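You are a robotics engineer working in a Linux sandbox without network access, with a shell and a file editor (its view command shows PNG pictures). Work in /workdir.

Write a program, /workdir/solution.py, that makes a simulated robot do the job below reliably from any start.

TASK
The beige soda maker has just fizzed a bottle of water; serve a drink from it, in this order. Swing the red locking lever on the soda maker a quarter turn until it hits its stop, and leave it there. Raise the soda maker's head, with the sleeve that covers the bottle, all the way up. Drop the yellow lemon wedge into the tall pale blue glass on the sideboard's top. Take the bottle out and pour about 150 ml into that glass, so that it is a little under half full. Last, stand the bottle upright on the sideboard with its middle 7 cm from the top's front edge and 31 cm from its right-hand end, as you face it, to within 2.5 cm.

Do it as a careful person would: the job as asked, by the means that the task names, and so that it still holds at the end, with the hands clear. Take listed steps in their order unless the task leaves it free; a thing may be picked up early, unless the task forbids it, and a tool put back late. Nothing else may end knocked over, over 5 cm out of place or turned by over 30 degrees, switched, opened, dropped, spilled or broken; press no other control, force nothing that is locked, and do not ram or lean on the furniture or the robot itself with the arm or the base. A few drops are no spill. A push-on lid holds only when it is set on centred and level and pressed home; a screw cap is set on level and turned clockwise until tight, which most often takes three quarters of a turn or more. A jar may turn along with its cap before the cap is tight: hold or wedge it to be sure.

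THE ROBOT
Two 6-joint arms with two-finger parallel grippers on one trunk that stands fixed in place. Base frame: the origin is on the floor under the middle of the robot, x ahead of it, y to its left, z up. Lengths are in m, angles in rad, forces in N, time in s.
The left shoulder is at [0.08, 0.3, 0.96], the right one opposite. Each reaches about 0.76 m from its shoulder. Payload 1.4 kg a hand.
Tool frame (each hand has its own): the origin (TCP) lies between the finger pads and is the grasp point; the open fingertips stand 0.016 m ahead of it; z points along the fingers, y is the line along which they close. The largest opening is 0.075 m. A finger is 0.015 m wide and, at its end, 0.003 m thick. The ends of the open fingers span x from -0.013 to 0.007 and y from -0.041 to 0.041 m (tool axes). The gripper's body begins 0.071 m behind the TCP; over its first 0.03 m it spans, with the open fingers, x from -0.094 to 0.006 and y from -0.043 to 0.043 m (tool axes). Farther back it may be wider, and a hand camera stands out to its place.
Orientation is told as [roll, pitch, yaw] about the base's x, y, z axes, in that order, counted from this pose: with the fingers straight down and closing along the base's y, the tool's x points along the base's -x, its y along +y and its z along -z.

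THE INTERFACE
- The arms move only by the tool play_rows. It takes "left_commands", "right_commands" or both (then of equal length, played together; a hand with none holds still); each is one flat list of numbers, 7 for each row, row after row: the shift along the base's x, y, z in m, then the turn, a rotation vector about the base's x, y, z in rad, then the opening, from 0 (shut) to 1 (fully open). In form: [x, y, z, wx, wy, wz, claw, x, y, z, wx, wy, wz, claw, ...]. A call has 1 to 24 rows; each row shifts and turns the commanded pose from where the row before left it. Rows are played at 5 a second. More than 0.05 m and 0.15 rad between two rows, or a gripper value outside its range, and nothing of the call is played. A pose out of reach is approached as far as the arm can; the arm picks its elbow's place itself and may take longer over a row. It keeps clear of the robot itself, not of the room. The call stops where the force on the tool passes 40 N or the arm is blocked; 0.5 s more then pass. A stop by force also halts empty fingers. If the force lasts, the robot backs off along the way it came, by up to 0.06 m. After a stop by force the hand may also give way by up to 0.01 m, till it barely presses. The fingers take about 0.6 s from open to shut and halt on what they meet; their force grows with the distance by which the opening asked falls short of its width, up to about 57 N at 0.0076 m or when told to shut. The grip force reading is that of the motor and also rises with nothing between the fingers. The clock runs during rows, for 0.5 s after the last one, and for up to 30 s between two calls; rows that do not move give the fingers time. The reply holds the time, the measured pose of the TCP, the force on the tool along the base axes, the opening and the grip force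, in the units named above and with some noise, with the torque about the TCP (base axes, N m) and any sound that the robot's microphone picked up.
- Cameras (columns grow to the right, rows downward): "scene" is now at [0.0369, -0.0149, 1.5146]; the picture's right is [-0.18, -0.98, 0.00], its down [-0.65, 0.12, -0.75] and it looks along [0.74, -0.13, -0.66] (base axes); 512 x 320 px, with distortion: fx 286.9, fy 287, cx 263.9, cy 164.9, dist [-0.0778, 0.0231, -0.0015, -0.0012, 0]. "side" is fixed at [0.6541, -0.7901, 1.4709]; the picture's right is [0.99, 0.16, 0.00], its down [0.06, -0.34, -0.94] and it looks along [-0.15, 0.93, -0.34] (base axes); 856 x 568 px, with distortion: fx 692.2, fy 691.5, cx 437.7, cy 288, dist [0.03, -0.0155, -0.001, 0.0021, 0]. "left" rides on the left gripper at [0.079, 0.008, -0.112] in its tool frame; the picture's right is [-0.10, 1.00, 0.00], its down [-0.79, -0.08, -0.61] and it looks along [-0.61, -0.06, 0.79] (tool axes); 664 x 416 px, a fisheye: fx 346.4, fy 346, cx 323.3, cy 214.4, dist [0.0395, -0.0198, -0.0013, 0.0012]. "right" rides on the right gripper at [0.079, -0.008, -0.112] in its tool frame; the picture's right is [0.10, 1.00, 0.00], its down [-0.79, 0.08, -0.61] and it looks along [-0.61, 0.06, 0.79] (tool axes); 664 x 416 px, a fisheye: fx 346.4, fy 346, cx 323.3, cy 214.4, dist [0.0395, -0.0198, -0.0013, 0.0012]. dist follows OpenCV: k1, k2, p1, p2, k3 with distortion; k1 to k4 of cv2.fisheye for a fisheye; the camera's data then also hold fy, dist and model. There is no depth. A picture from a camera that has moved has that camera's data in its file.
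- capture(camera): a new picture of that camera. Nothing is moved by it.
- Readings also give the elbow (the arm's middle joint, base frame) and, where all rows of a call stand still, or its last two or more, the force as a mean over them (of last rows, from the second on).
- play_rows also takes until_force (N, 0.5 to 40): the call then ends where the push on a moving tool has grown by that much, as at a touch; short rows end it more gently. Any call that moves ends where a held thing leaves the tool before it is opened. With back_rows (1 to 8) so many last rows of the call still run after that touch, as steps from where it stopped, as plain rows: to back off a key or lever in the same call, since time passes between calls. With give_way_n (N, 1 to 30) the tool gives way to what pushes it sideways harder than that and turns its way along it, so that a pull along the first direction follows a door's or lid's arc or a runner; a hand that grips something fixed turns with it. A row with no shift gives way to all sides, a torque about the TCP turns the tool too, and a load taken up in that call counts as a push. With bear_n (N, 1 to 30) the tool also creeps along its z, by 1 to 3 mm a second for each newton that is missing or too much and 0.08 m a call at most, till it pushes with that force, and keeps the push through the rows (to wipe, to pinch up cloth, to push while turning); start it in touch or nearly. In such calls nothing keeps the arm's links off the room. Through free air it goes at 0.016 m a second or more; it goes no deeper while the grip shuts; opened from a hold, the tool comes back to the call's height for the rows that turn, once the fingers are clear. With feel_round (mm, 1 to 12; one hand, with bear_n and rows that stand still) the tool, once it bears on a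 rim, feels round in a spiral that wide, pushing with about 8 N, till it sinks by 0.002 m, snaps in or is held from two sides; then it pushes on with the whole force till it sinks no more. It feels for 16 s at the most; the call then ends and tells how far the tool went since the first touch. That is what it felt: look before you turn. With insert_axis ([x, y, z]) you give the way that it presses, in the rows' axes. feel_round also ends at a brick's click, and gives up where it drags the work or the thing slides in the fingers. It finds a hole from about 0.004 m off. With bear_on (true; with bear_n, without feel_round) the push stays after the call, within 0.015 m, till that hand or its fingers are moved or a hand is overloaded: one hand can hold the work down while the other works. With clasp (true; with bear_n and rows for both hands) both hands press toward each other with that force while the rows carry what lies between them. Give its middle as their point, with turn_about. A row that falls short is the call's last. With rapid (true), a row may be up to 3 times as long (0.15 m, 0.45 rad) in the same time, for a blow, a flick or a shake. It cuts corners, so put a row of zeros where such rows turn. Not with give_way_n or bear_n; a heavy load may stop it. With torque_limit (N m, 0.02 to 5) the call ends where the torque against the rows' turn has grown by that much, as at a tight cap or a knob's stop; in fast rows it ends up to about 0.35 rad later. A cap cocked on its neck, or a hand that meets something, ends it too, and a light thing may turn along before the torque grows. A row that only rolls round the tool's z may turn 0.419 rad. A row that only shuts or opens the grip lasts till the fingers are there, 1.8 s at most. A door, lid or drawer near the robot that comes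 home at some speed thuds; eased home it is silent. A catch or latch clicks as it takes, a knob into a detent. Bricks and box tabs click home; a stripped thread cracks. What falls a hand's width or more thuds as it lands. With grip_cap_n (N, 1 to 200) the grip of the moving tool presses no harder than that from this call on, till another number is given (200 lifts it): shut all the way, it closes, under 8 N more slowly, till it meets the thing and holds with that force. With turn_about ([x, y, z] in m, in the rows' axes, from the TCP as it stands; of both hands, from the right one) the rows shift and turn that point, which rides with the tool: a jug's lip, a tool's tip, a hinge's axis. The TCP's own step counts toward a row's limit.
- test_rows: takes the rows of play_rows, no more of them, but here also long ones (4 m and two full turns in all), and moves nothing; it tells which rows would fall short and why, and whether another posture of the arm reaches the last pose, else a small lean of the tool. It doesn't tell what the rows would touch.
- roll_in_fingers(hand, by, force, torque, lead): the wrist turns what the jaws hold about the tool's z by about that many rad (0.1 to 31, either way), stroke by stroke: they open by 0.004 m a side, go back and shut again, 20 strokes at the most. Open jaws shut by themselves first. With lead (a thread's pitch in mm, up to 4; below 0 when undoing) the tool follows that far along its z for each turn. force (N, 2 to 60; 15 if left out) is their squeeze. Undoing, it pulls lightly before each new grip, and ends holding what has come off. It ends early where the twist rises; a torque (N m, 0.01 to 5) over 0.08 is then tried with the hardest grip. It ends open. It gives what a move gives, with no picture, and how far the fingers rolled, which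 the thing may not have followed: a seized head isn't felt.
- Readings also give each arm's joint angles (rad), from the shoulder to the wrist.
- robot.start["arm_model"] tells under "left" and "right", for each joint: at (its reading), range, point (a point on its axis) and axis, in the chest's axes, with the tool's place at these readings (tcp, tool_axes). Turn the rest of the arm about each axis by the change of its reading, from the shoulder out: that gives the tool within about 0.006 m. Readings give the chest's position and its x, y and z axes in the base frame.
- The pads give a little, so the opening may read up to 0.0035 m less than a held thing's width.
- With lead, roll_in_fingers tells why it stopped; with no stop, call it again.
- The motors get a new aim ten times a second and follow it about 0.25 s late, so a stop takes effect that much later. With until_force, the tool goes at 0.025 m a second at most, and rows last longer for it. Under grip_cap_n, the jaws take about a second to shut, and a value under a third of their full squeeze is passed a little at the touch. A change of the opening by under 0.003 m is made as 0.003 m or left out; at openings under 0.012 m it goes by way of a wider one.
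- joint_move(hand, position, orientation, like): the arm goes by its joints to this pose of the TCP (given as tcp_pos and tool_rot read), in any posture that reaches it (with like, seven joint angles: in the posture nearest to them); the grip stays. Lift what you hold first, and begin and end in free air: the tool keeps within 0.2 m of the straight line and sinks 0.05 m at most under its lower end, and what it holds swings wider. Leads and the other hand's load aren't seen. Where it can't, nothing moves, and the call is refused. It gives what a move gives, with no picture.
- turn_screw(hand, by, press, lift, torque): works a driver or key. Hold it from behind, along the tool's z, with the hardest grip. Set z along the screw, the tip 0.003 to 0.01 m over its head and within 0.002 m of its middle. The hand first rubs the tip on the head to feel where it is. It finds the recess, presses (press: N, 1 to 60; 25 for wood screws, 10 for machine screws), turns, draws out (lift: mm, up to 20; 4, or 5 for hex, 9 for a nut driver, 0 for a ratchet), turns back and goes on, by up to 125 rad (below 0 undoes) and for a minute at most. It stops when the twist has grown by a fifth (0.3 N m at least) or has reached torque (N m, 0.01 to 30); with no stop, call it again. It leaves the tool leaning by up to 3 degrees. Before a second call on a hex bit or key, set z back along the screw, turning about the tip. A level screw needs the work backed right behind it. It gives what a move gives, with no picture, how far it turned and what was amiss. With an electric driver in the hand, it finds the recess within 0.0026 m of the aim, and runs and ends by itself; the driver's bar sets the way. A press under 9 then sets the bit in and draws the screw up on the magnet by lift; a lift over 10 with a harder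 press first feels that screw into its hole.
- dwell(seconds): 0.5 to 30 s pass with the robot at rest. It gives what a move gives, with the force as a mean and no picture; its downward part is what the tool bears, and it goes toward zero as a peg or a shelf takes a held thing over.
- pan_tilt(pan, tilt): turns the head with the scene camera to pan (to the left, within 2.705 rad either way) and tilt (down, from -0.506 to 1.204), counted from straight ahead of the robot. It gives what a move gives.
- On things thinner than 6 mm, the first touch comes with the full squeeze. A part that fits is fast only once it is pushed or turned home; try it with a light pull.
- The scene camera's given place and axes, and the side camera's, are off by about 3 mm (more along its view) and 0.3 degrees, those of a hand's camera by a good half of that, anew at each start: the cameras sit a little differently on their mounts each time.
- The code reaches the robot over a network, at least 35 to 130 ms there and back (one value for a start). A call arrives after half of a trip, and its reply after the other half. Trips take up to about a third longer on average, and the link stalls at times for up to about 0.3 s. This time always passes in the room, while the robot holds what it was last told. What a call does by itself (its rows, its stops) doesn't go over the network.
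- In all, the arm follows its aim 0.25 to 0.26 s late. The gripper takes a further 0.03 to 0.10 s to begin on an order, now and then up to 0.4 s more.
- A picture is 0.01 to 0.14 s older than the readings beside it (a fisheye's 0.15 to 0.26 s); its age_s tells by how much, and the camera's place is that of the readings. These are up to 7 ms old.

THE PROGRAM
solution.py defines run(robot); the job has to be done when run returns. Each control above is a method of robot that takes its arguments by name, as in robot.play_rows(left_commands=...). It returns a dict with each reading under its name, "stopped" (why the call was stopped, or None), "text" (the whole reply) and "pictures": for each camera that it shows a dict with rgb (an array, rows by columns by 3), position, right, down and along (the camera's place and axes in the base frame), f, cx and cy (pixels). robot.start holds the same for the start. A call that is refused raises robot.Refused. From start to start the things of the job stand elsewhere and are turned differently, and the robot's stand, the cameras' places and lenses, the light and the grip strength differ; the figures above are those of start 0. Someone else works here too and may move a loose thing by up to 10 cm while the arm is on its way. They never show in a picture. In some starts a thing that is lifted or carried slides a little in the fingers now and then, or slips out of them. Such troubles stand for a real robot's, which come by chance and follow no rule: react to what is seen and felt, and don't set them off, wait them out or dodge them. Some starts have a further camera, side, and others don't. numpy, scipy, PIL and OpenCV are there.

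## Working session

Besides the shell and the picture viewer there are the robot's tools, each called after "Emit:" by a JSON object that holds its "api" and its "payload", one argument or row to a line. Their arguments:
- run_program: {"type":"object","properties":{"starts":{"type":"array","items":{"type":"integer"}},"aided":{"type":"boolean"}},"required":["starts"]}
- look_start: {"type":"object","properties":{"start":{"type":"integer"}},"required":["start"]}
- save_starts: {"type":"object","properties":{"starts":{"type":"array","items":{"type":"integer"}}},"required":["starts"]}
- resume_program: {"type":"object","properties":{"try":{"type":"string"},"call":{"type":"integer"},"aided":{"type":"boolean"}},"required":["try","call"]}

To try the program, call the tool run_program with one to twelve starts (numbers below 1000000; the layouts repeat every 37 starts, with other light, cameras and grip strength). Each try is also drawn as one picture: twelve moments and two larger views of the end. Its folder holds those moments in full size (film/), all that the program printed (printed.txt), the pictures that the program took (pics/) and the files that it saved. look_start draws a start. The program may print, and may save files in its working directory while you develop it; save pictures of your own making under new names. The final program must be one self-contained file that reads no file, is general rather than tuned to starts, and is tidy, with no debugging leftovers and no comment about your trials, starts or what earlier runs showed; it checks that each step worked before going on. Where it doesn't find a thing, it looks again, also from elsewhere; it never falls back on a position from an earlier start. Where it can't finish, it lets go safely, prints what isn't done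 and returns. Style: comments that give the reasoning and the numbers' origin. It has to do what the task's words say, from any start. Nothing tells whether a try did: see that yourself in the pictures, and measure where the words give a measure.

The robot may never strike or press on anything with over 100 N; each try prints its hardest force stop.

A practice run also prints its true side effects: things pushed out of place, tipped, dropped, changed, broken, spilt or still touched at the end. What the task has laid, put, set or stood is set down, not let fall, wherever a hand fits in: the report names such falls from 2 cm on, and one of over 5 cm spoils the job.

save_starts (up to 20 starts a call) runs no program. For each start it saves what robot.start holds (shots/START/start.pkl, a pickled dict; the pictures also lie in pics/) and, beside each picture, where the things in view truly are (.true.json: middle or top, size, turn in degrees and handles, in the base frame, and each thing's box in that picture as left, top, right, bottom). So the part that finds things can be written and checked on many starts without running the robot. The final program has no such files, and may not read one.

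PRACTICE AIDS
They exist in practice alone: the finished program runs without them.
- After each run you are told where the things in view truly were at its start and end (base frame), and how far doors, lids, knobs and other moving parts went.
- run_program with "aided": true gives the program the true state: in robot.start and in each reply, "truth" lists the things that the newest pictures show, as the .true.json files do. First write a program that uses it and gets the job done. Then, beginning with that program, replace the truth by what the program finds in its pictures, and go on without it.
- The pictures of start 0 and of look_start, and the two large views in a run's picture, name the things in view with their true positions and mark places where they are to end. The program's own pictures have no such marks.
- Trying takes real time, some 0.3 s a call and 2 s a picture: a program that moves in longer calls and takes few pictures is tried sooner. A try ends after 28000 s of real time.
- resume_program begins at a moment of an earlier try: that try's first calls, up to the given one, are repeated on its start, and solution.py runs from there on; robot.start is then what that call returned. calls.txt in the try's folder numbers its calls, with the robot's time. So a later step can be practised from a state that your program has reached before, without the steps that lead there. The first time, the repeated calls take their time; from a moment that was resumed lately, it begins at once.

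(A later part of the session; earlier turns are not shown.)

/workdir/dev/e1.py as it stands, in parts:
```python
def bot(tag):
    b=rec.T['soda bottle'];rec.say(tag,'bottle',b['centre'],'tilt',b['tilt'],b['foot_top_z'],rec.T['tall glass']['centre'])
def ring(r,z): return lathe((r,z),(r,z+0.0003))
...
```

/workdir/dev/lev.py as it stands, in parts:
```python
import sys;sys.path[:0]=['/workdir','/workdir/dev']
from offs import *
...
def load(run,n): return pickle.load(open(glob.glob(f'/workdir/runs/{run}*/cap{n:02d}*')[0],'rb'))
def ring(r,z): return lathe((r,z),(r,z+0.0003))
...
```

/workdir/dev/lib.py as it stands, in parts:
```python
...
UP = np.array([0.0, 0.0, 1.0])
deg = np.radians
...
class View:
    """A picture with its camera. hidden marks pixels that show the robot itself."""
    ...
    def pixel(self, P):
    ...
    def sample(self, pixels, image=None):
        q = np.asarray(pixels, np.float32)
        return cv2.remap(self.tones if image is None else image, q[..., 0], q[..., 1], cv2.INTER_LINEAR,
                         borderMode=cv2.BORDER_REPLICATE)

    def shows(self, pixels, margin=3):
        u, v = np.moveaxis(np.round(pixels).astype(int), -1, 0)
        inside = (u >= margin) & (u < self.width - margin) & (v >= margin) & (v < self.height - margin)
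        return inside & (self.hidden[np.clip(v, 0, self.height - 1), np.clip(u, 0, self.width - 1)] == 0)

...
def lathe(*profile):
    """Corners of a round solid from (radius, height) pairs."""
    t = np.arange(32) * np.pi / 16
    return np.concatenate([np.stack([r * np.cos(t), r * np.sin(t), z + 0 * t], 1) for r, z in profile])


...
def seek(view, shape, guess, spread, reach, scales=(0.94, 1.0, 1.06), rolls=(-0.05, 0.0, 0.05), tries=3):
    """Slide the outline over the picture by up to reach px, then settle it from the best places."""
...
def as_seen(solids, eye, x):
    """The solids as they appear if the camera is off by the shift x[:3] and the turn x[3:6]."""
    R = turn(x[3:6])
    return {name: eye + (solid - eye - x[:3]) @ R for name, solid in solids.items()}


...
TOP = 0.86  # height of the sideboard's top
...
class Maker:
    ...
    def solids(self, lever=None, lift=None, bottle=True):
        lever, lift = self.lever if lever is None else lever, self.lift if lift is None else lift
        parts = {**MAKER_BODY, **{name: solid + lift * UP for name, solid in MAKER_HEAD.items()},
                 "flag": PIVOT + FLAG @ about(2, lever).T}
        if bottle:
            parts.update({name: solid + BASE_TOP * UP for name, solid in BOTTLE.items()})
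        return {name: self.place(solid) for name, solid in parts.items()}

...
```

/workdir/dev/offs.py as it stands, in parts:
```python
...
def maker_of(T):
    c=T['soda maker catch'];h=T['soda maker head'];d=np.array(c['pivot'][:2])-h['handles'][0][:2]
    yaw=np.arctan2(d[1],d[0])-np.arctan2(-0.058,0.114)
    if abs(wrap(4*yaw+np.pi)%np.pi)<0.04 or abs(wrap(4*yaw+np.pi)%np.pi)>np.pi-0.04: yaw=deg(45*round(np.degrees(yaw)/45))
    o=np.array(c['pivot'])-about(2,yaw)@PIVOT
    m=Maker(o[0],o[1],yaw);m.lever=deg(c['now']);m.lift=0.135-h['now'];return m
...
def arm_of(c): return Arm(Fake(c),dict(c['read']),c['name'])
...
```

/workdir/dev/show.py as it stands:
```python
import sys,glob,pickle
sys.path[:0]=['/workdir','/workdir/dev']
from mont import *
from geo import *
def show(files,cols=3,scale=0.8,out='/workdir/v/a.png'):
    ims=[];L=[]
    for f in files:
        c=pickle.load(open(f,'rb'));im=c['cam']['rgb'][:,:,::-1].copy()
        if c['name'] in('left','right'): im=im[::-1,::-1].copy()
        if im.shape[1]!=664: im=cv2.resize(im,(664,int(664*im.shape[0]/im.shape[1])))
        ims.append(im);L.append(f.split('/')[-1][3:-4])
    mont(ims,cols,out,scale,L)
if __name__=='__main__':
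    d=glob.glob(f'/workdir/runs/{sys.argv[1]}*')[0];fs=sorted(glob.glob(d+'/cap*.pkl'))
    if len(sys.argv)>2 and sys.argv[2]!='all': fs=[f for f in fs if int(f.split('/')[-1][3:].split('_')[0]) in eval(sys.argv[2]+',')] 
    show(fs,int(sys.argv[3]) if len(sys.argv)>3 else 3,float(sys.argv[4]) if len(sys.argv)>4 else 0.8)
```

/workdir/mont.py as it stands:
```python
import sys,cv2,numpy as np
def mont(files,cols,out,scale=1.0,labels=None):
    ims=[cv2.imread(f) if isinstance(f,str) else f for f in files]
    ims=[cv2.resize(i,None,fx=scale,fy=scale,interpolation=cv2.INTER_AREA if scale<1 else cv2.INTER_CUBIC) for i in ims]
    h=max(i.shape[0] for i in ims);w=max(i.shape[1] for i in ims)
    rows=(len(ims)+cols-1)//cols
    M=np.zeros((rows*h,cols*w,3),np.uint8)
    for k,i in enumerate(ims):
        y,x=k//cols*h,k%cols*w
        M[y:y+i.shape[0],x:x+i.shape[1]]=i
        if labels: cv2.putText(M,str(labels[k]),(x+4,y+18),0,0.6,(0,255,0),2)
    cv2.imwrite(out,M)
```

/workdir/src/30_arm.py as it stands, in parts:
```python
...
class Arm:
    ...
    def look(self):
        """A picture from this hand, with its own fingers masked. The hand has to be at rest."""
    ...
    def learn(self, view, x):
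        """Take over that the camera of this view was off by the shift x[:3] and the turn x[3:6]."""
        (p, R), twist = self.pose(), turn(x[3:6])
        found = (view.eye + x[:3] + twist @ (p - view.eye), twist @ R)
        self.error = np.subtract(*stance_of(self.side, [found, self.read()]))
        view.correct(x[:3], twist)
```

```bash
cd /workdir; cut -c1-200 runs/034_start23/log.txt; ls runs/034_start23 | grep cap | tr '\n' ' '; python3 dev/show.py 034 "3,4,6,7,8,9,10,11,12,13,15,16" 3 0.75
```

```text
[0 240s w0] restored
[7 246s w25] shut right at [-0.0079 -0.0007  1.0941] err [-0.4  0.2  0.7] [-0.  -0.1 -0.1] lead [-1. -2. 11.] F [3.4, 1.3, -1.1] gap 0.0349 57.2 | lever 90.0 head 0.0002
[7 246s w25] shut bottle [0.641, -0.004, 0.989] tilt 0 [0.874, 1.104] [0.622, -0.183, 0.925]
[7 246s w25] mouth [-0.0087 -0.0011  0.0092]
[8 249s w34] [0.0895 0.0698 0.083  0.1025 0.0801]
[18 258s w75] gfix r72 0.69 392 (array([-0.1, 13.5, -2.7,  4.5, -0.3, -2.7]), array([  6.7,  -1. , -18.4]))
[18 258s w75] r72 bottle [0.65, -0.303, 1.024] tilt 70 [0.941, 1.108] [0.622, -0.183, 0.925]
[20 260s w81] gfix r79 0.62 299 (array([-0.1, 13.2, -2.5,  4.5, -0.1, -2.8]), array([  6.2,  -1.1, -17.9]))
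[20 260s w81] r79 bottle [0.649, -0.307, 1.018] tilt 77 [0.946, 1.091] [0.622, -0.183, 0.925]
[22 261s w94] gfix r83 0.58 277 (array([-0.2, 13.3, -2.7,  4.6, -0.1, -2.8]), array([  6.1,  -1. , -18.6]))
[22 261s w94] r83 bottle [0.649, -0.307, 1.023] tilt 81 [0.958, 1.087] [0.622, -0.183, 0.925]
[24 262s w115] gfix r86 0.6 263 (array([-0.2, 13.1, -2.7,  4.4, -0.1, -2.8]), array([  6.4,  -1.5, -17.9]))
[24 262s w115] r86 bottle [0.65, -0.308, 1.029] tilt 84 [0.97, 1.087] [0.622, -0.183, 0.925]
[26 263s w142] gfix r88 0.64 258 (array([ 0. , 14.8,  1.3,  4.9, -0.6, -3. ]), array([  7.1,  -0.5, -15.5]))
[26 263s w142] r88 bottle [0.651, -0.308, 1.034] tilt 87 [0.979, 1.088] [0.622, -0.183, 0.925]
[28 264s w175] gfix r89.5 0.65 252 (array([-0. , 14.1,  1.5,  4.7, -0.6, -2.8]), array([  6.8,  -1. , -15. ]))
[28 264s w175] r89.5 bottle [0.651, -0.308, 1.034] tilt 88 [0.982, 1.086] [0.622, -0.183, 0.925]
[30 266s w212] gfix r90.5 0.67 239 (array([ 0. , 15.1,  1.2,  4.9, -0.9, -2.8]), array([  7.5,  -0.8, -15.9]))
[30 266s w212] r90.5 bottle [0.652, -0.309, 1.038] tilt 89 [0.989, 1.087] [0.622, -0.183, 0.925]
[32 267s w254] gfix h0 0.66 244 (array([ 0.1, 15.3,  1.3,  4.9, -0.9, -2.8]), array([  7.6,  -0.7, -15.8]))
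[32 267s w254] h0 bottle [0.652, -0.309, 1.038] tilt 89 [0.989, 1.087] [0.622, -0.183, 0.925]
[34 269s w303] gfix h1 0.65 244 (array([ 0.1, 15. ,  1.8,  4.9, -0.9, -2.7]), array([  7.3,  -0.7, -15.4]))
[34 269s w303] h1 bottle [0.652, -0.309, 1.039] tilt 89 [0.99, 1.087] [0.622, -0.183, 0.925]
[37 270s w345] gfix h2 0.66 245 (array([ 0.2, 15.6,  1.2,  5. , -1.1, -2.8]), array([  7.6,   0.3, -16.2]))
[37 270s w345] h2 bottle [0.653, -0.308, 1.039] tilt 89 [0.991, 1.087] [0.622, -0.183, 0.925]
[39 272s w384] gfix b78 0.67 325 (array([ 0.9, 16.7,  0.2,  5.3, -1.7, -3.2]), array([  7.7,   4.6, -18.6]))
[39 272s w384] b78 bottle [0.651, -0.302, 1.013] tilt 75 [0.939, 1.088] [0.622, -0.183, 0.925]
[41 273s w420] gfix b78 0.65 322 (array([ 0.9, 16.5,  0.2,  5.3, -1.7, -3.3]), array([  7.7,   4.5, -18.5]))
[41 273s w420] b78 bottle [0.651, -0.302, 1.013] tilt 75 [0.939, 1.088] [0.622, -0.183, 0.925]
[56 285s w520] fix over 0.71 410 err (array([-0. ,  9.7, -2. ,  4.9, -0.9, -2.4]), array([ 10.3,   2.1, -23.1]))
[56 285s w520] over right at [-0.1106  0.09    1.1239] err [-0.6 -2.8  4.3] [-0.6  1.7  0.4] lead [-1. -2. 11.] F [-6.5, -6.4, -6.5] gap 0.0347 56.9 | lever 90.0 head 0.0002
[56 285s w520] over bottle [0.523, 0.062, 1.022] tilt 3 [0.904, 1.139] [0.622, -0.183, 0.925]
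[60 287s w531] fix low 0.71 391 err (array([-0.4,  9.1,  1.5,  5. , -0.5, -2. ]), array([ 11. ,  -0.1, -20.1]))
[60 287s w531] low right at [-0.1055  0.0955  1.1092] err [ 0.6 -3.1  6.1] [-0.7  1.6  0.5] lead [-1. -2. 11.] F [-1.3, -1.9, -2.0] gap 0.0347 56.5 | lever 90.0 head 0.0002
[60 287s w531] low bottle [0.527, 0.068, 1.003] tilt 2 [0.886, 1.12] [0.622, -0.183, 0.925]
[62 289s w541] fix down 0.75 373 err (array([-0.4,  7.1,  5.1,  5.1, -0.5, -1.9]), array([  9.2,  -0.9, -16.8]))
[62 289s w541] down right at [-0.1099  0.099   1.0832] err [-1.8 -2.1  1.8] [-0.9  1.3  0.9] lead [-1. -2. 11.] F [0.4, 0.6, 0.3] gap 0.0347 56.7 | lever 90.0 head 0.0002
[62 289s w541] down bottle [0.525, 0.07, 0.976] tilt 2 [0.86, 1.092] [0.622, -0.183, 0.925]
[64 291s w548] open right at [-0.1092  0.0993  1.0844] err [-1.4 -1.8  3. ] [-0.6  0.9  0.9] lead [-1. -2. 11.] F [0.4, -0.5, 2.3] gap 0.0747 0.1 | lever 90.0 head 0.0002
[64 291s w548] open bottle [0.528, 0.072, 0.975] tilt 0 [0.86, 1.09] [0.622, -0.183, 0.925]
[66 293s w554] off bottle [0.528, 0.072, 0.975] tilt 0 [0.86, 1.09] [0.622, -0.183, 0.925]
cap01_scene_.pkl cap02_right_shut.pkl cap03_right_r72.pkl cap04_right_r79.pkl cap05_right_r83.pkl cap06_right_r86.pkl cap07_right_r88.pkl cap08_right_r89.5.pkl cap09_right_r90.5.pkl cap10_right_h0.pkl cap11_right_h1.pkl cap12_side_h1.pkl cap13_right_h2.pkl cap14_right_b78.pkl cap15_right_b78.pkl cap16_side_b78.pkl cap17_scene_b78.pkl cap18_right_over.pkl cap19_scene_over.pkl cap20_side_over.pkl cap21_right_low.pkl cap22_right_down.pkl cap23_right_open.pkl cap24_right_off.pkl cap25_scene_off.pkl cap26_side_off.pkl 
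```

View /workdir/v/a.png

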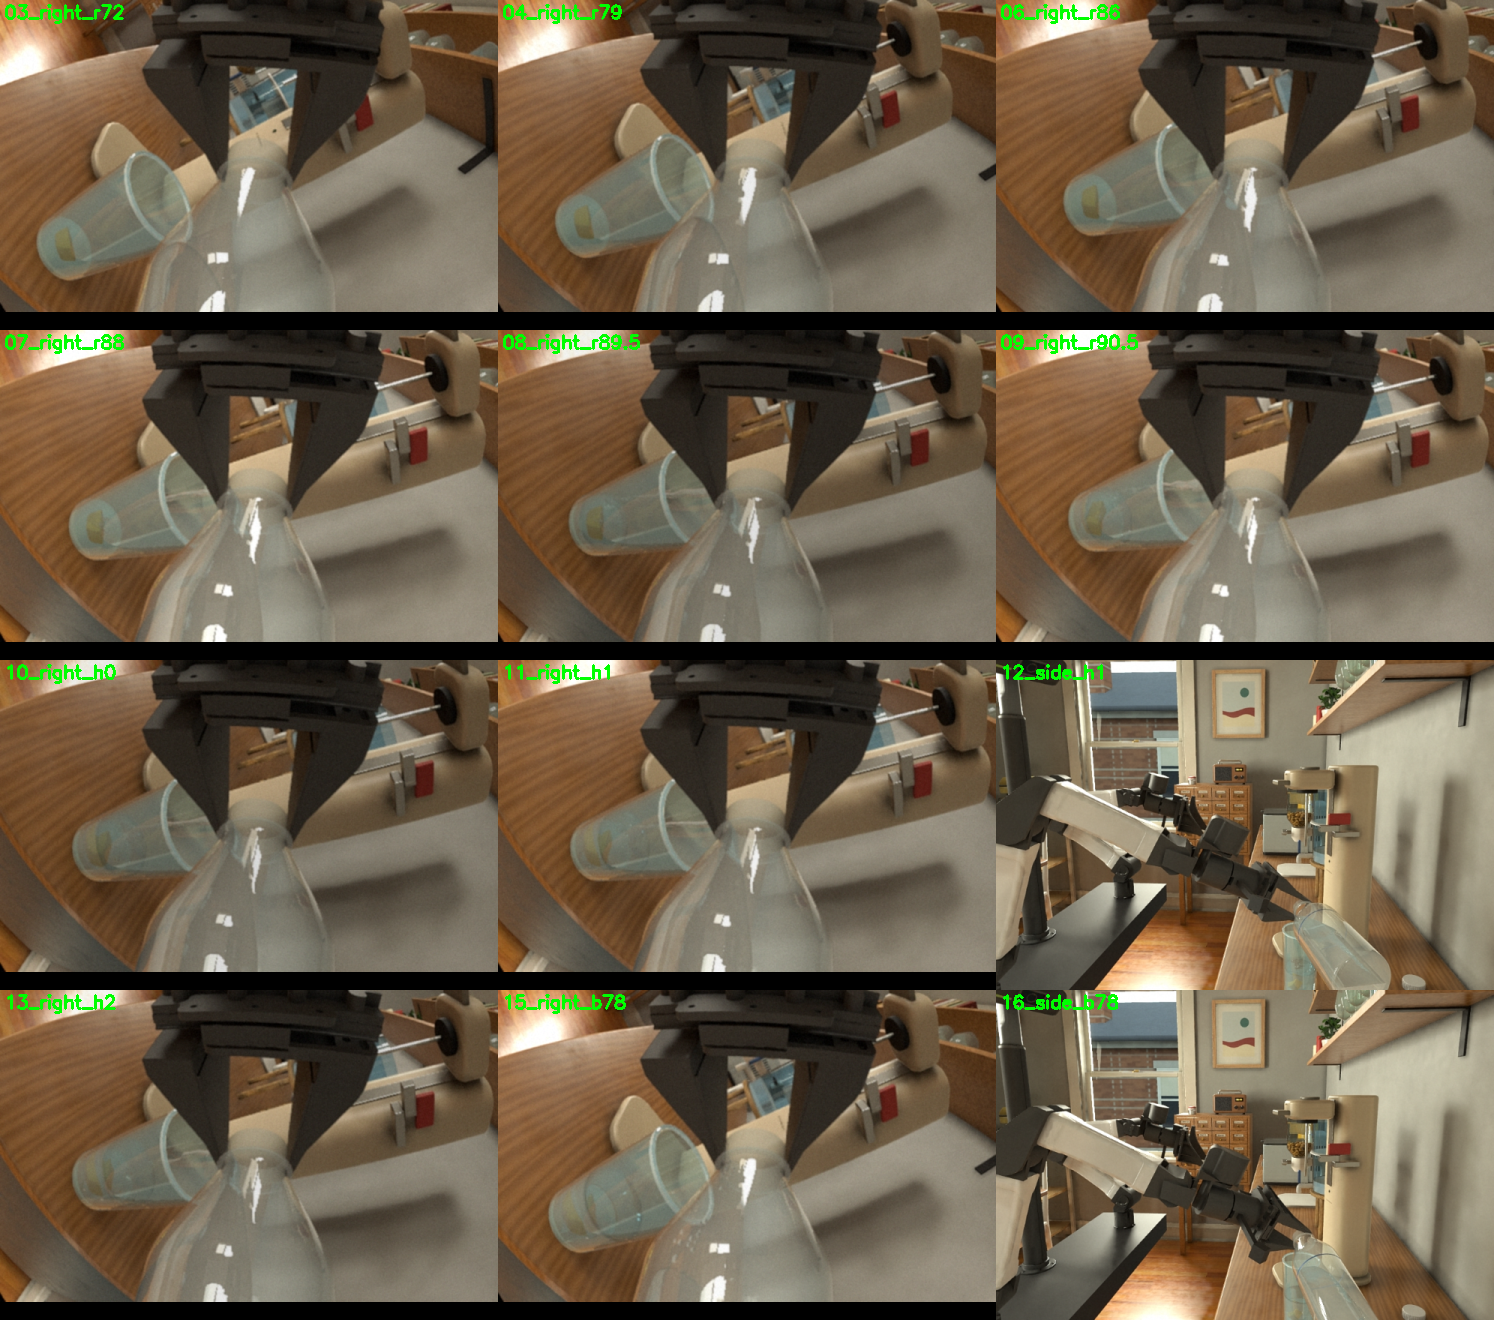

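```bash
cd /workdir; cat > dev/lev4.py <<'E'
from lev import *
H=np.arange(0.862,0.975,0.0005);psi=np.radians(np.arange(-180,180,3))
def maps(run,ns,x0):
  M={}
  for n in ns:
    c=load(run,n);a=arm_of(c);v=a.look();g=np.array(c['T']['tall glass']['centre'])*[1,1,0]
    G={'clear glass':g+lathe((0.0317,TOP),(0.036,0.99)),'clear rim':g+ring(0.036,0.99),'clear in':g+ring(0.0337,0.99)}
    if x0 is None or len(M)==0:
        f=seek(v,lambda x:as_seen(G,v.eye,x),np.zeros(6) if x0 is None else x0,np.r_[[0.015]*3,[0.05]*3],70,tries=5);x0=f.x
    f=seek(v,lambda x:as_seen(G,v.eye,x),x0,np.r_[[0.003]*3,[0.015]*3],14,scales=(1,),rolls=(0,),tries=2);x0=f.x
    a.learn(v,f.x)
    d=v.eye-g;b=np.arctan2(d[1],d[0]);r=np.interp(H,[0.864,0.99],[0.0287,0.0335])
    P=g+np.stack([r[:,None]*np.cos(b+psi),r[:,None]*np.sin(b+psi),H[:,None]+0*psi],-1)
    M[n]=v.sample(v.pixel(P));print(n,c['tag'],c['read']['time_s'],round(f.score,2),f.x,v.eye-g)
    q=v.pixel(g+0.925*UP).astype(int);M[n]=(M[n],v.rgb[max(q[1]-80,0):q[1]+80,q[0]-110:q[0]+110,::-1][::-1,::-1])
  return M
if __name__=='__main__':
    M=maps('034',(5,6,7,8,9,10,11,13,14,15),None);M2=maps('032',(7,8,9,12,13,14,15,18),np.r_[0.0105,-0.0005,-0.009,-0.054,0.054,-0.013])
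    pickle.dump((M,M2),open('/tmp/M.pkl','wb'))
    ns=list(M)[2:]
    top=np.hstack([np.clip(128+(M[n][0][::-1,:,0]-np.median(M[n][0][:,:,0]))*600,0,255) for n in ns])
    top=cv2.cvtColor(cv2.resize(top.astype(np.uint8),(1760,400)),cv2.COLOR_GRAY2BGR)
    ims=[np.clip((cv2.resize(M[n][1],(440,320),interpolation=cv2.INTER_CUBIC)-110.)*2.5+128,0,255).astype(np.uint8) for n in ns]
    cv2.imwrite('/workdir/v/a.png',np.vstack([top,np.hstack(ims[:4]),np.hstack(ims[4:])]))
E
cd dev; python3 lev4.py
```

```text
5 r83 260.8 0.58 [ 0.0051 -0.0003 -0.0044 -0.049   0.0632 -0.0168] [-0.0747 -0.1427  1.0863]
6 r86 261.9 0.63 [ 0.0068  0.0028 -0.0042 -0.0615  0.0643 -0.0171] [-0.0734 -0.1383  1.0923]
7 r88 263.1 0.65 [ 0.0073  0.0037 -0.004  -0.0631  0.0658 -0.0176] [-0.0731 -0.1352  1.0965]
8 r89.5 264.3 0.65 [ 0.0071  0.0033 -0.004  -0.0606  0.0647 -0.0176] [-0.0738 -0.1361  1.0967]
9 r90.5 265.5 0.66 [ 0.0078  0.0035 -0.0043 -0.0622  0.0669 -0.0196] [-0.0733 -0.1347  1.0995]
10 h0 267.0 0.66 [ 0.0079  0.0036 -0.0042 -0.0626  0.0674 -0.0195] [-0.0731 -0.1345  1.0995]
11 h1 268.6 0.65 [ 0.0078  0.0036 -0.004  -0.0617  0.0678 -0.0187] [-0.0727 -0.1346  1.1   ]
13 h2 270.3 0.65 [ 0.0081  0.0045 -0.0042 -0.0645  0.068  -0.0185] [-0.0722 -0.1336  1.1002]
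14 b78 271.6 0.67 [ 0.0076  0.0073 -0.0057 -0.0713  0.0672 -0.0119] [-0.0699 -0.1394  1.0755]
15 b78 273.0 0.65 [ 0.0075  0.0072 -0.0056 -0.0726  0.0658 -0.0113] [-0.07   -0.1395  1.0756]
7 b84 262.9 0.72 [ 0.0086  0.0011 -0.0079 -0.0585  0.0587 -0.0301] [-0.082  -0.1296  1.0416]
8 a86 263.9 0.75 [ 0.0088  0.0018 -0.0081 -0.0606  0.0593 -0.0315] [-0.0821 -0.1292  1.0455]
9 b86 266.1 0.75 [ 0.0087  0.002  -0.0079 -0.0614  0.0587 -0.0319] [-0.0822 -0.129   1.0454]
12 a88 267.4 0.74 [ 0.009   0.0026 -0.0081 -0.0562  0.0602 -0.0311] [-0.0819 -0.1287  1.0498]
13 b88 269.7 0.75 [ 0.0089  0.0027 -0.0078 -0.0603  0.0585 -0.0315] [-0.082  -0.1286  1.0502]
14 a90 270.7 0.75 [ 0.0092  0.0029 -0.0078 -0.062   0.0579 -0.0333] [-0.0823 -0.128   1.0554]
15 b90 273.0 0.73 [ 0.0093  0.0034 -0.0077 -0.0625  0.0567 -0.0329] [-0.0823 -0.1276  1.0557]
18 back 274.4 0.66 [ 0.0076  0.0023 -0.011  -0.0551  0.0592 -0.0306] [-0.0764 -0.1284  1.0447]
```

View /workdir/v/a.png

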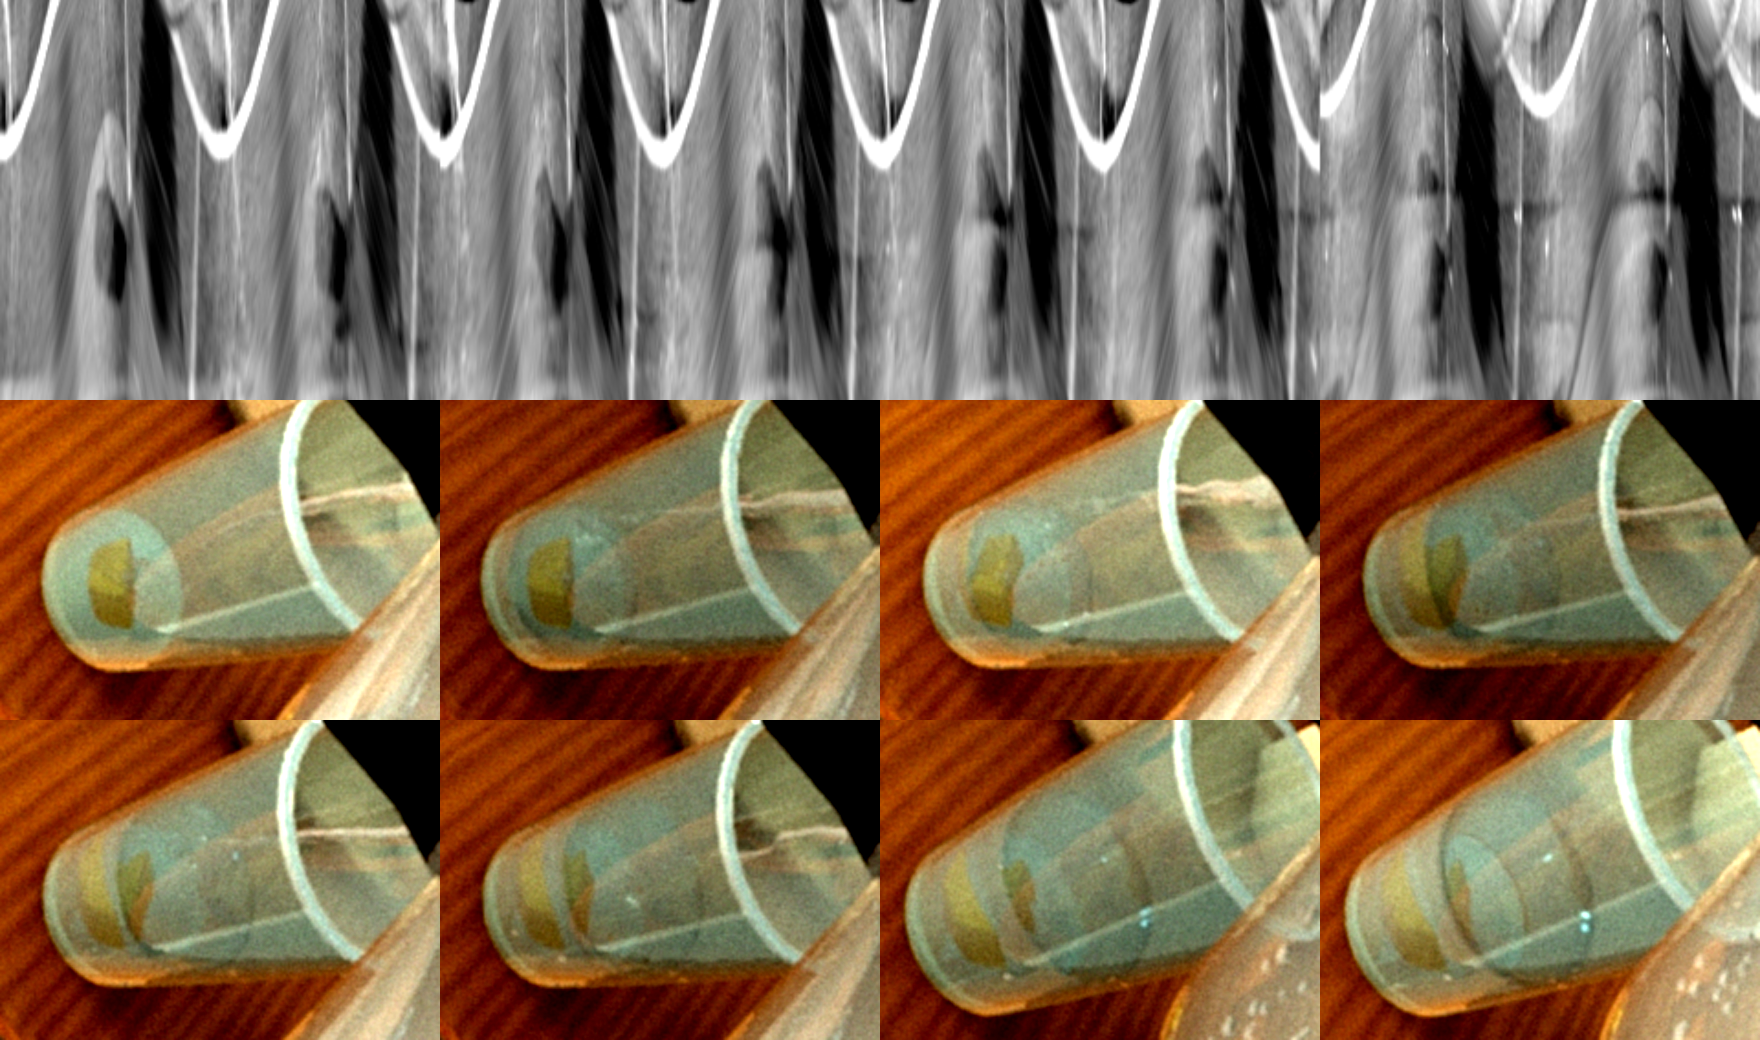

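```bash
cd /workdir; cat > dev/lev5.py <<'E'
from lev4 import *
from scipy.ndimage import gaussian_filter1d as gf
M,M2=pickle.load(open('/tmp/M.pkl','rb'))
def score(m,ref=None):
    L=m[:,:,0]
    if ref is not None: L=L-ref[:,:,0]
    L=gf(L,1.5,axis=1,mode='wrap');S=gf(L,1.6,axis=0)
    def sh(k): return S[np.clip(np.arange(len(H))+k,0,len(H)-1)]
    near=np.abs(psi)<deg(55);far=np.abs(psi)>deg(115)
    step=np.clip(sh(-7)-S,-0.04,0.04);line=np.clip(np.minimum(sh(-7),sh(7))-S,-0.03,0.03)
    return step[:,near].mean(1),line[:,near].mean(1),line[:,far].mean(1)
def peaks(s):
    k=[i for i in range(1,len(s)-1) if s[i]>=s[max(i-8,0):i+9].max() and H[i]<0.945];k.sort(key=lambda i:-s[i]);return ' '.join(f'{H[i]:.4f}:{s[i]*1000:3.0f}' for i in k[:2])
for D in(M,M2):
    for n in D:
        a,b,c=score(D[n][0]);c2=np.max([np.roll(c,k) for k in(2,4,6)],0)
        print(n,'step',peaks(a),'| line',peaks(b),'| far',peaks(c),'| all',peaks(a+b+c2))
E
cd dev; python3 lev5.py; cat > /tmp/b.py <<'E'
import sys;sys.path[:0]=['/workdir','/workdir/dev']
from lev import *
ims=[]
for run,n in (('020',10),('020',14),('034',26),('020',11),('034',24)):
    c=load(run,n)
    if c['name']=='side': v=View(c['cam'])
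    else:
        a=arm_of(c);v=a.look();m=maker_of(c['T']);D=m.solids(bottle=run=='020');f=seek(v,lambda x:as_seen(D,v.eye,x),np.zeros(6),np.r_[[0.015]*3,[0.05]*3],70);a.learn(v,f.x)
    b=c['T']['soda bottle'];g=np.array(b['centre'])*[1,1,0]+b['foot_top_z'][0]*UP
    Hh=np.arange(0,0.2,0.0005);ps=np.radians(np.arange(-90,90,1.));d=v.eye-g;bb=np.arctan2(d[1],d[0])
    P=g+np.stack([0.039*np.cos(bb+ps)+0*Hh[:,None],0.039*np.sin(bb+ps)+0*Hh[:,None],Hh[:,None]+0*ps],-1)
    im=cv2.resize(v.sample(v.pixel(P),v.rgb)[::-1,:,::-1],None,fx=1.7,fy=2)
    for h in range(0,200,10): cv2.putText(im,f'-{h}',(0,800-4*h+3),0,0.35,(0,0,255))
    ims.append(im)
cv2.imwrite('/workdir/v/a.png',np.hstack(ims))
E
python3 /tmp/b.py
```

```text
5 step 0.8695: 22 0.8940: 18 | line 0.8725: -0 0.9400: -0 | far 0.8810:  3 0.8730:  2 | all 0.8720: 11 0.8935:  6
6 step 0.8920: 18 0.8690: 17 | line 0.8745:  0 0.8810: -2 | far 0.9280:  0 0.8720:  0 | all 0.8720:  8 0.8945:  2
7 step 0.8695: 21 0.8945: 20 | line 0.9035:  1 0.8735: -0 | far 0.8715:  2 0.8830: -0 | all 0.8715: 14 0.8950:  8
8 step 0.8685: 36 0.8810: 21 | line 0.8825:  8 0.8715:  3 | far 0.8770:  1 0.9260: -0 | all 0.8815: 19 0.8710: 12
9 step 0.8680: 33 0.8930: 26 | line 0.8945:  4 0.8710: -2 | far 0.8860:  4 0.9200: -1 | all 0.8700: 19 0.8940: 17
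10 step 0.8680: 36 0.9050: 35 | line 0.9070: 18 0.8725: -1 | far 0.8995:  7 0.8820:  1 | all 0.9065: 35 0.8705: 17
11 step 0.9130: 34 0.8685: 34 | line 0.9140: 10 0.8725: -2 | far 0.9090: 11 0.9240: -1 | all 0.9135: 40 0.8705: 17
13 step 0.8675: 36 0.9185: 29 | line 0.9195: 10 0.8710:  1 | far 0.9130: 10 0.8865:  1 | all 0.9190: 26 0.8695: 24
14 step 0.9215: 40 0.8675: 35 | line 0.9225: 18 0.8710:  2 | far 0.9155:  9 0.8935: -1 | all 0.9225: 44 0.8705: 22
15 step 0.9170: 40 0.9175: 40 | line 0.9195: 30 0.8685:  1 | far 0.9170: 17 0.8855: 11 | all 0.9190: 86 0.8670: 20
7 step 0.8915: 23 0.8680: 20 | line 0.8720:  0 0.9255:  0 | far 0.8705:  3 0.9200:  2 | all 0.8710: 15 0.8915: 14
8 step 0.8905: 21 0.8680: 21 | line 0.8740:  2 0.8915: -1 | far 0.8695:  3 0.9235: -1 | all 0.8915: 16 0.8705: 12
9 step 0.8670: 37 0.8915: 24 | line 0.9345:  2 0.8685: -0 | far 0.9040:  3 0.9220:  1 | all 0.8920: 19 0.8680: 15
12 step 0.8670: 35 0.8910: 22 | line 0.9385:  3 0.8805:  2 | far 0.9125:  1 0.9020: -0 | all 0.8915: 19 0.8795: 18
13 step 0.8950: 38 0.8670: 36 | line 0.8715:  5 0.8965:  2 | far 0.8905:  9 0.8780:  4 | all 0.8945: 32 0.8700: 20
14 step 0.9005: 40 0.9010: 40 | line 0.9015: 15 0.8705:  5 | far 0.8980: -0 0.9290: -0 | all 0.9010: 52 0.8690: 26
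15 step 0.9190: 40 0.8675: 37 | line 0.9200: 15 0.8710:  3 | far 0.9155:  6 0.8980:  1 | all 0.9190: 56 0.8695: 21
18 step 0.9435:  9 0.9240:  4 | line 0.9245: -1 0.8810: -1 | far 0.9195: 10 0.8750: -2 | all 0.9225:  8 0.9435:  0
```

View /workdir/v/a.png

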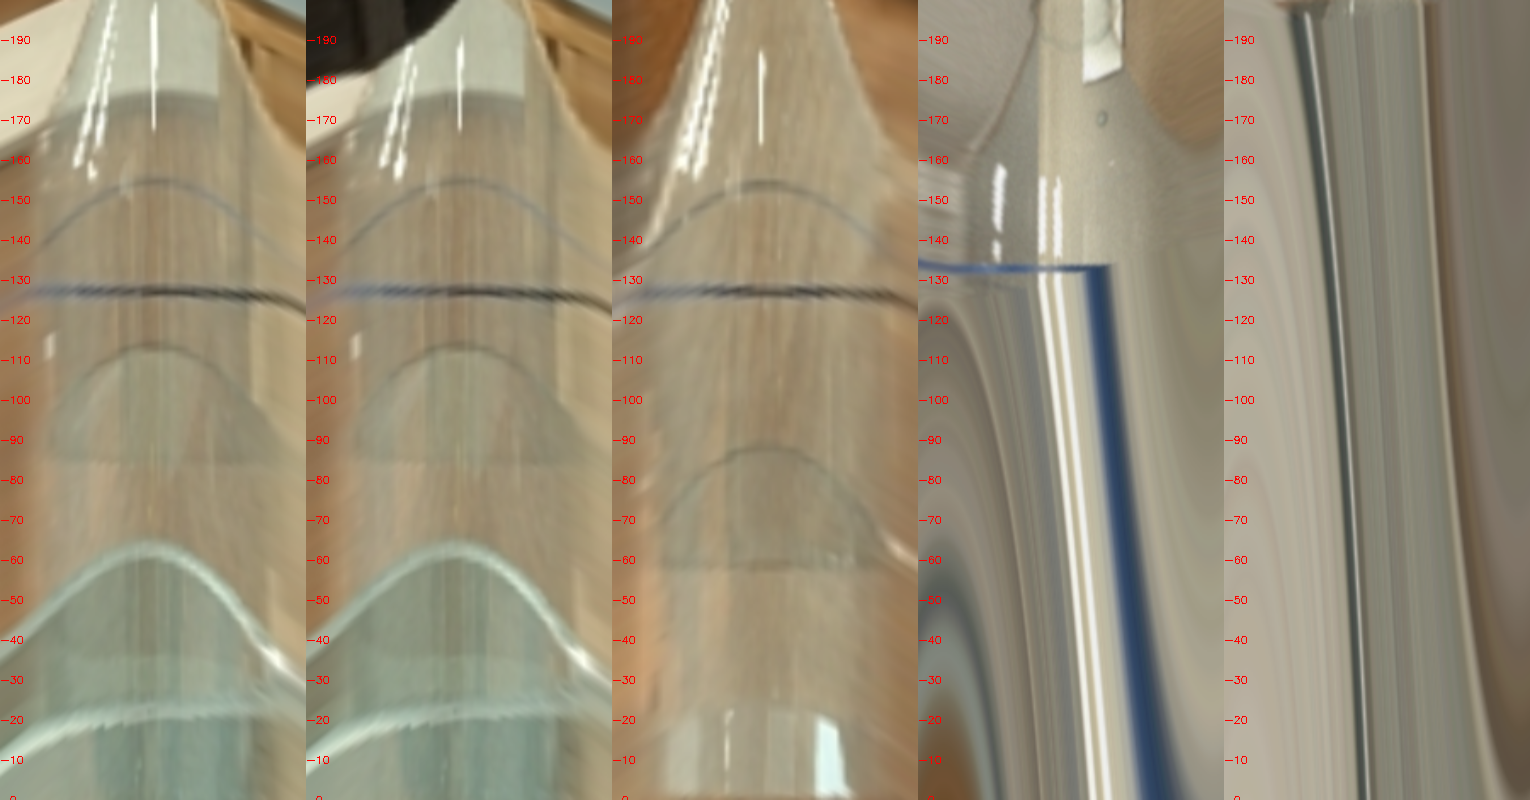

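```bash
cd /workdir; cat geo.py | head -40; cat > /tmp/b.py <<'E'
import sys;sys.path[:0]=['/workdir','/workdir/dev']
from lev import *
import geo
ims=[]
for i in range(40):
    s,T=geo.load(i)
    if 'side' not in s['pictures'] or 'soda bottle' not in T: continue
    v=View(s['pictures']['side'])
    b=T['soda bottle'];g=np.array(b['centre'])*[1,1,0]+0.874*UP
    if not v.shows(v.pixel(g+0.08*UP)): continue
    Hh=np.arange(0.03,0.16,0.0005);ps=np.radians(np.arange(-70,70,2.));d=v.eye-g;bb=np.arctan2(d[1],d[0])
    P=g+np.stack([0.039*np.cos(bb+ps)+0*Hh[:,None],0.039*np.sin(bb+ps)+0*Hh[:,None],Hh[:,None]+0*ps],-1)
    im=v.sample(v.pixel(P),v.rgb)[::-1,:,::-1].astype(float);im=np.clip((im-im.mean((0,1)))*3+128,0,255).astype(np.uint8)
    im=cv2.resize(im,(130,390))
    for h in range(40,160,20): cv2.putText(im,f'-{h}',(0,390-3*(h-30)+3),0,0.35,(0,0,255))
    cv2.putText(im,str(i),(60,14),0,0.5,(0,255,0));ims.append(im)
print(len(ims));ims+=[0*ims[0]]*(-len(ims)%12)
cv2.imwrite('/workdir/v/a.png',np.vstack([np.hstack(ims[k:k+12]) for k in range(0,len(ims),12)]))
E
python3 /tmp/b.py
```

```text
import numpy as np,cv2,pickle,json,glob
def proj(cam,P):
    P=np.atleast_2d(np.asarray(P,float))
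    d=P-np.asarray(cam['position'])
    x=d@np.asarray(cam['right']);y=d@np.asarray(cam['down']);z=d@np.asarray(cam['along'])
    k=cam['dist']
    if cam['model']=='fisheye':
        r=np.hypot(x,y)+1e-12;th=np.arctan2(r,z);t2=th*th
        td=th*(1+t2*(k[0]+t2*(k[1]+t2*(k[2]+t2*k[3]))))
        u,v=x/r*td,y/r*td
    else:
        a,b=x/z,y/z;r2=a*a+b*b
        s=1+r2*(k[0]+r2*(k[1]+r2*k[4]))
        u=a*s+2*k[2]*a*b+k[3]*(r2+2*a*a);v=b*s+k[2]*(r2+2*b*b)+2*k[3]*a*b
    return np.stack([cam['f']*u+cam['cx'],cam['fy']*v+cam['cy']],-1)
def ray(cam,uv):
    uv=np.atleast_2d(np.asarray(uv,float))
    u=(uv[:,0]-cam['cx'])/cam['f'];v=(uv[:,1]-cam['cy'])/cam['fy'];k=cam['dist']
    if cam['model']=='fisheye':
        td=np.hypot(u,v)+1e-12;th=td.copy()
        for _ in range(12):
            t2=th*th;th=td/(1+t2*(k[0]+t2*(k[1]+t2*(k[2]+t2*k[3]))))
        d=np.stack([u/td*np.sin(th),v/td*np.sin(th),np.cos(th)],-1)
    else:
        a,b=u.copy(),v.copy()
        for _ in range(20):
            r2=a*a+b*b;s=1+r2*(k[0]+r2*(k[1]+r2*k[4]))
            a,b=(u-2*k[2]*a*b-k[3]*(r2+2*a*a))/s,(v-k[2]*(r2+2*b*b)-2*k[3]*a*b)/s
        d=np.stack([a,b,np.ones_like(a)],-1)
    D=d@np.array([cam['right'],cam['down'],cam['along']])
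    return D/np.linalg.norm(D,axis=1,keepdims=True)
def load(i):
    s=pickle.load(open(f'/workdir/shots/{i}/start.pkl','rb'));T={}
    for f in glob.glob(f'/workdir/shots/{i}/pics/*.true.json'):
        for t in json.load(open(f))['things']: T[t['name']]=t
    return s,T
def frame(T):
    # maker frame: origin under the bottle on the floor, a = toward the back, b = to the left
    B=np.array(T['soda bottle']['centre']);C=np.array(T['soda maker catch']['pivot'])
    d=C[:2]-B[:2];ang=np.arctan2(d[1],d[0])-np.arctan2(-0.058,0.05)
40
```

View /workdir/v/a.png

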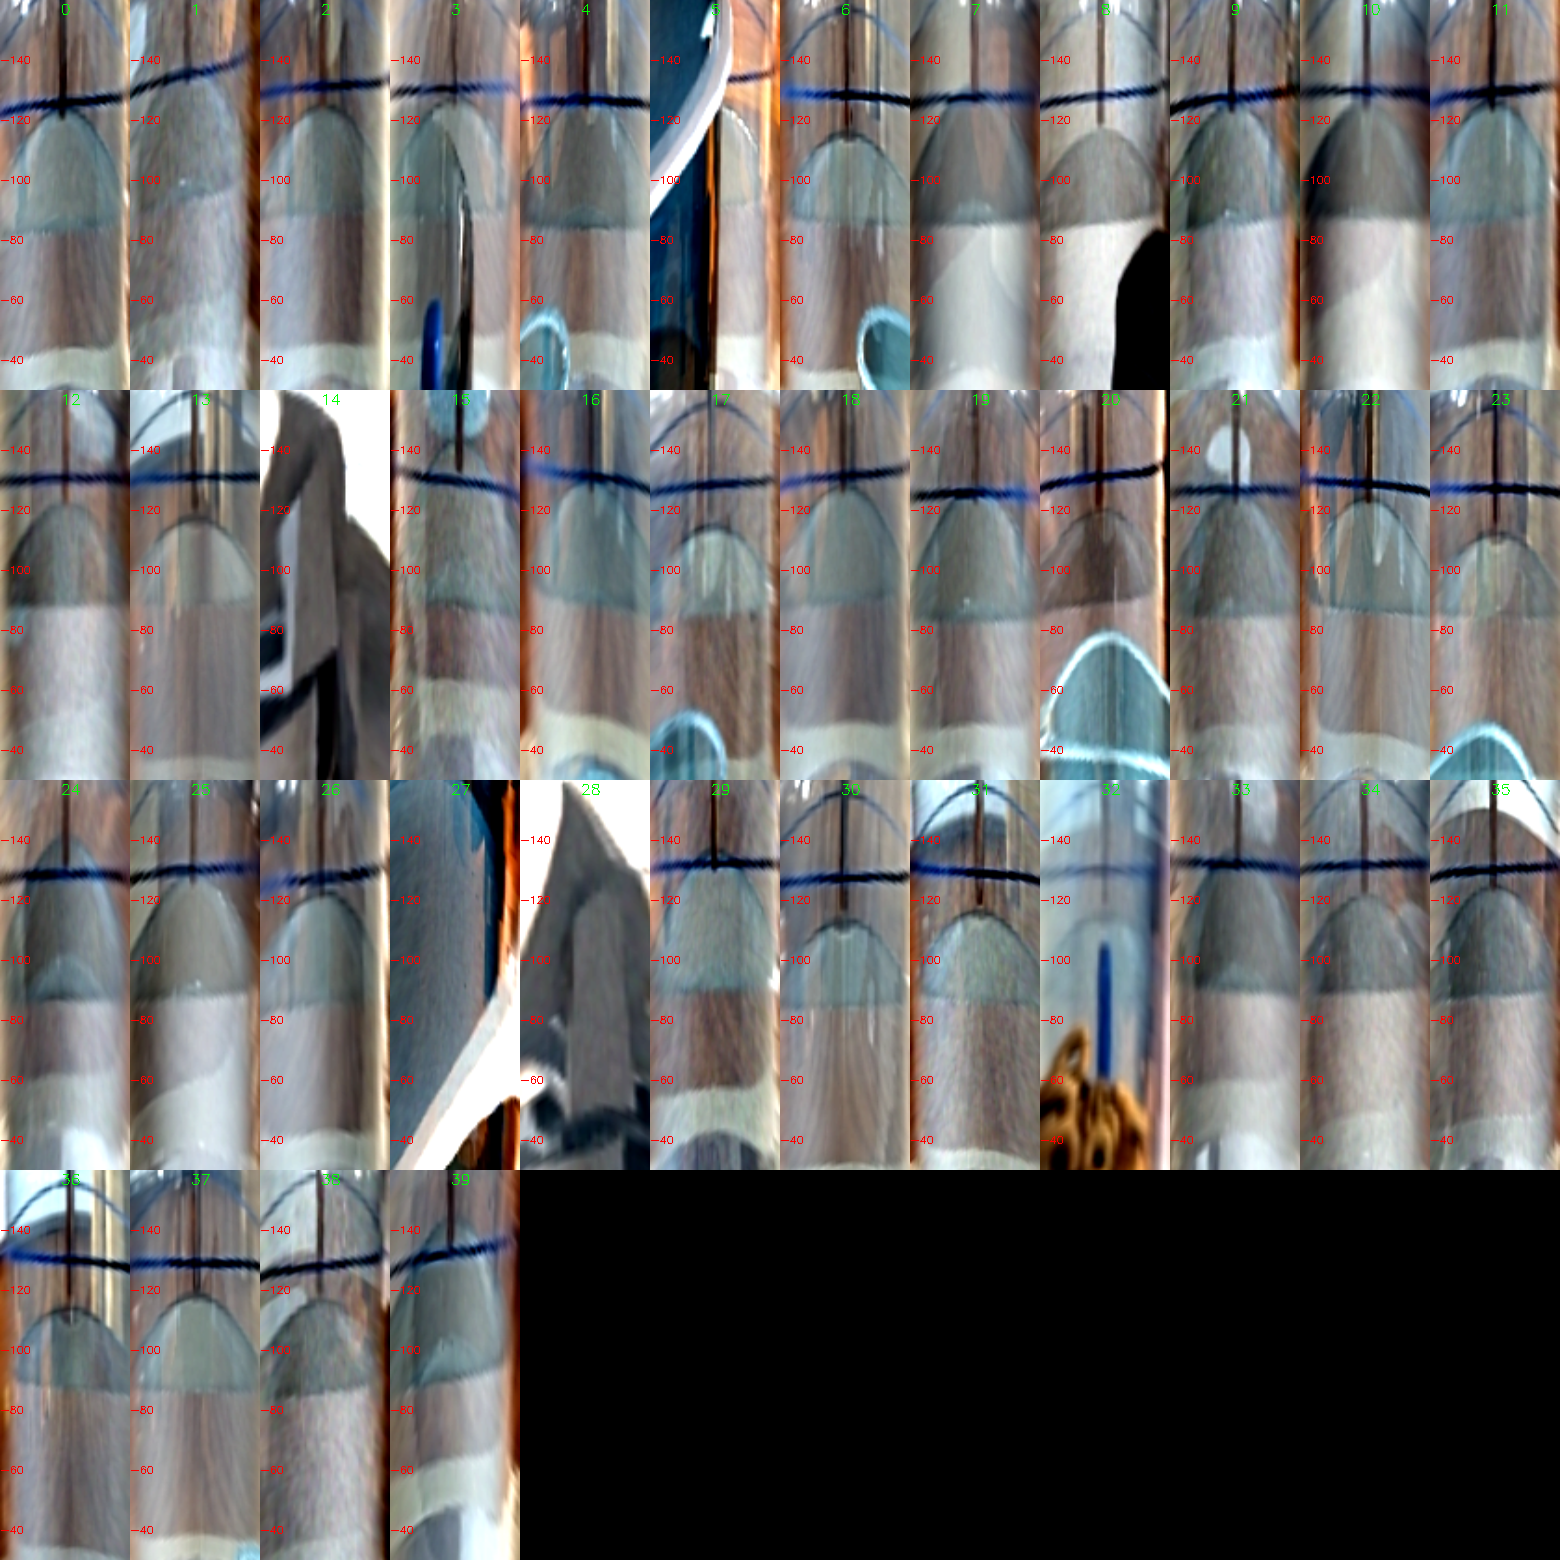

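```bash
cd /workdir; cat > /tmp/b.py <<'E'
import sys;sys.path[:0]=['/workdir','/workdir/dev']
from lev import *
import geo
ims=[];L=[]
for i in (1,2,8,10,11,14,20,21,26,27,32,33):
    s,T=geo.load(i);ims.append(s['pictures']['scene']['rgb'][:,:,::-1].copy());L.append(f"{i} {s['head pan, tilt']}")
mont(ims,3,'/workdir/v/a.png',1.05,L)
print([k for k in s if k not in('pictures','text','arm_model')],s['pictures']['scene'].keys())
E
python3 /tmp/b.py
```

```text
['stopped', 'time_s', 'left_tcp_pos', 'left_tool_rot', 'left_force', 'left_ft_torque', 'left_finger_gap', 'left_grasp_force', 'left_joint angles', 'left_elbow', 'right_tcp_pos', 'right_tool_rot', 'right_force', 'right_ft_torque', 'right_finger_gap', 'right_grasp_force', 'right_joint angles', 'right_elbow', 'chest position', 'chest axes', 'head pan, tilt'] dict_keys(['position', 'right', 'down', 'along', 'f', 'cx', 'cy', 'fy', 'dist', 'model', 'age_s', 'rgb'])
```

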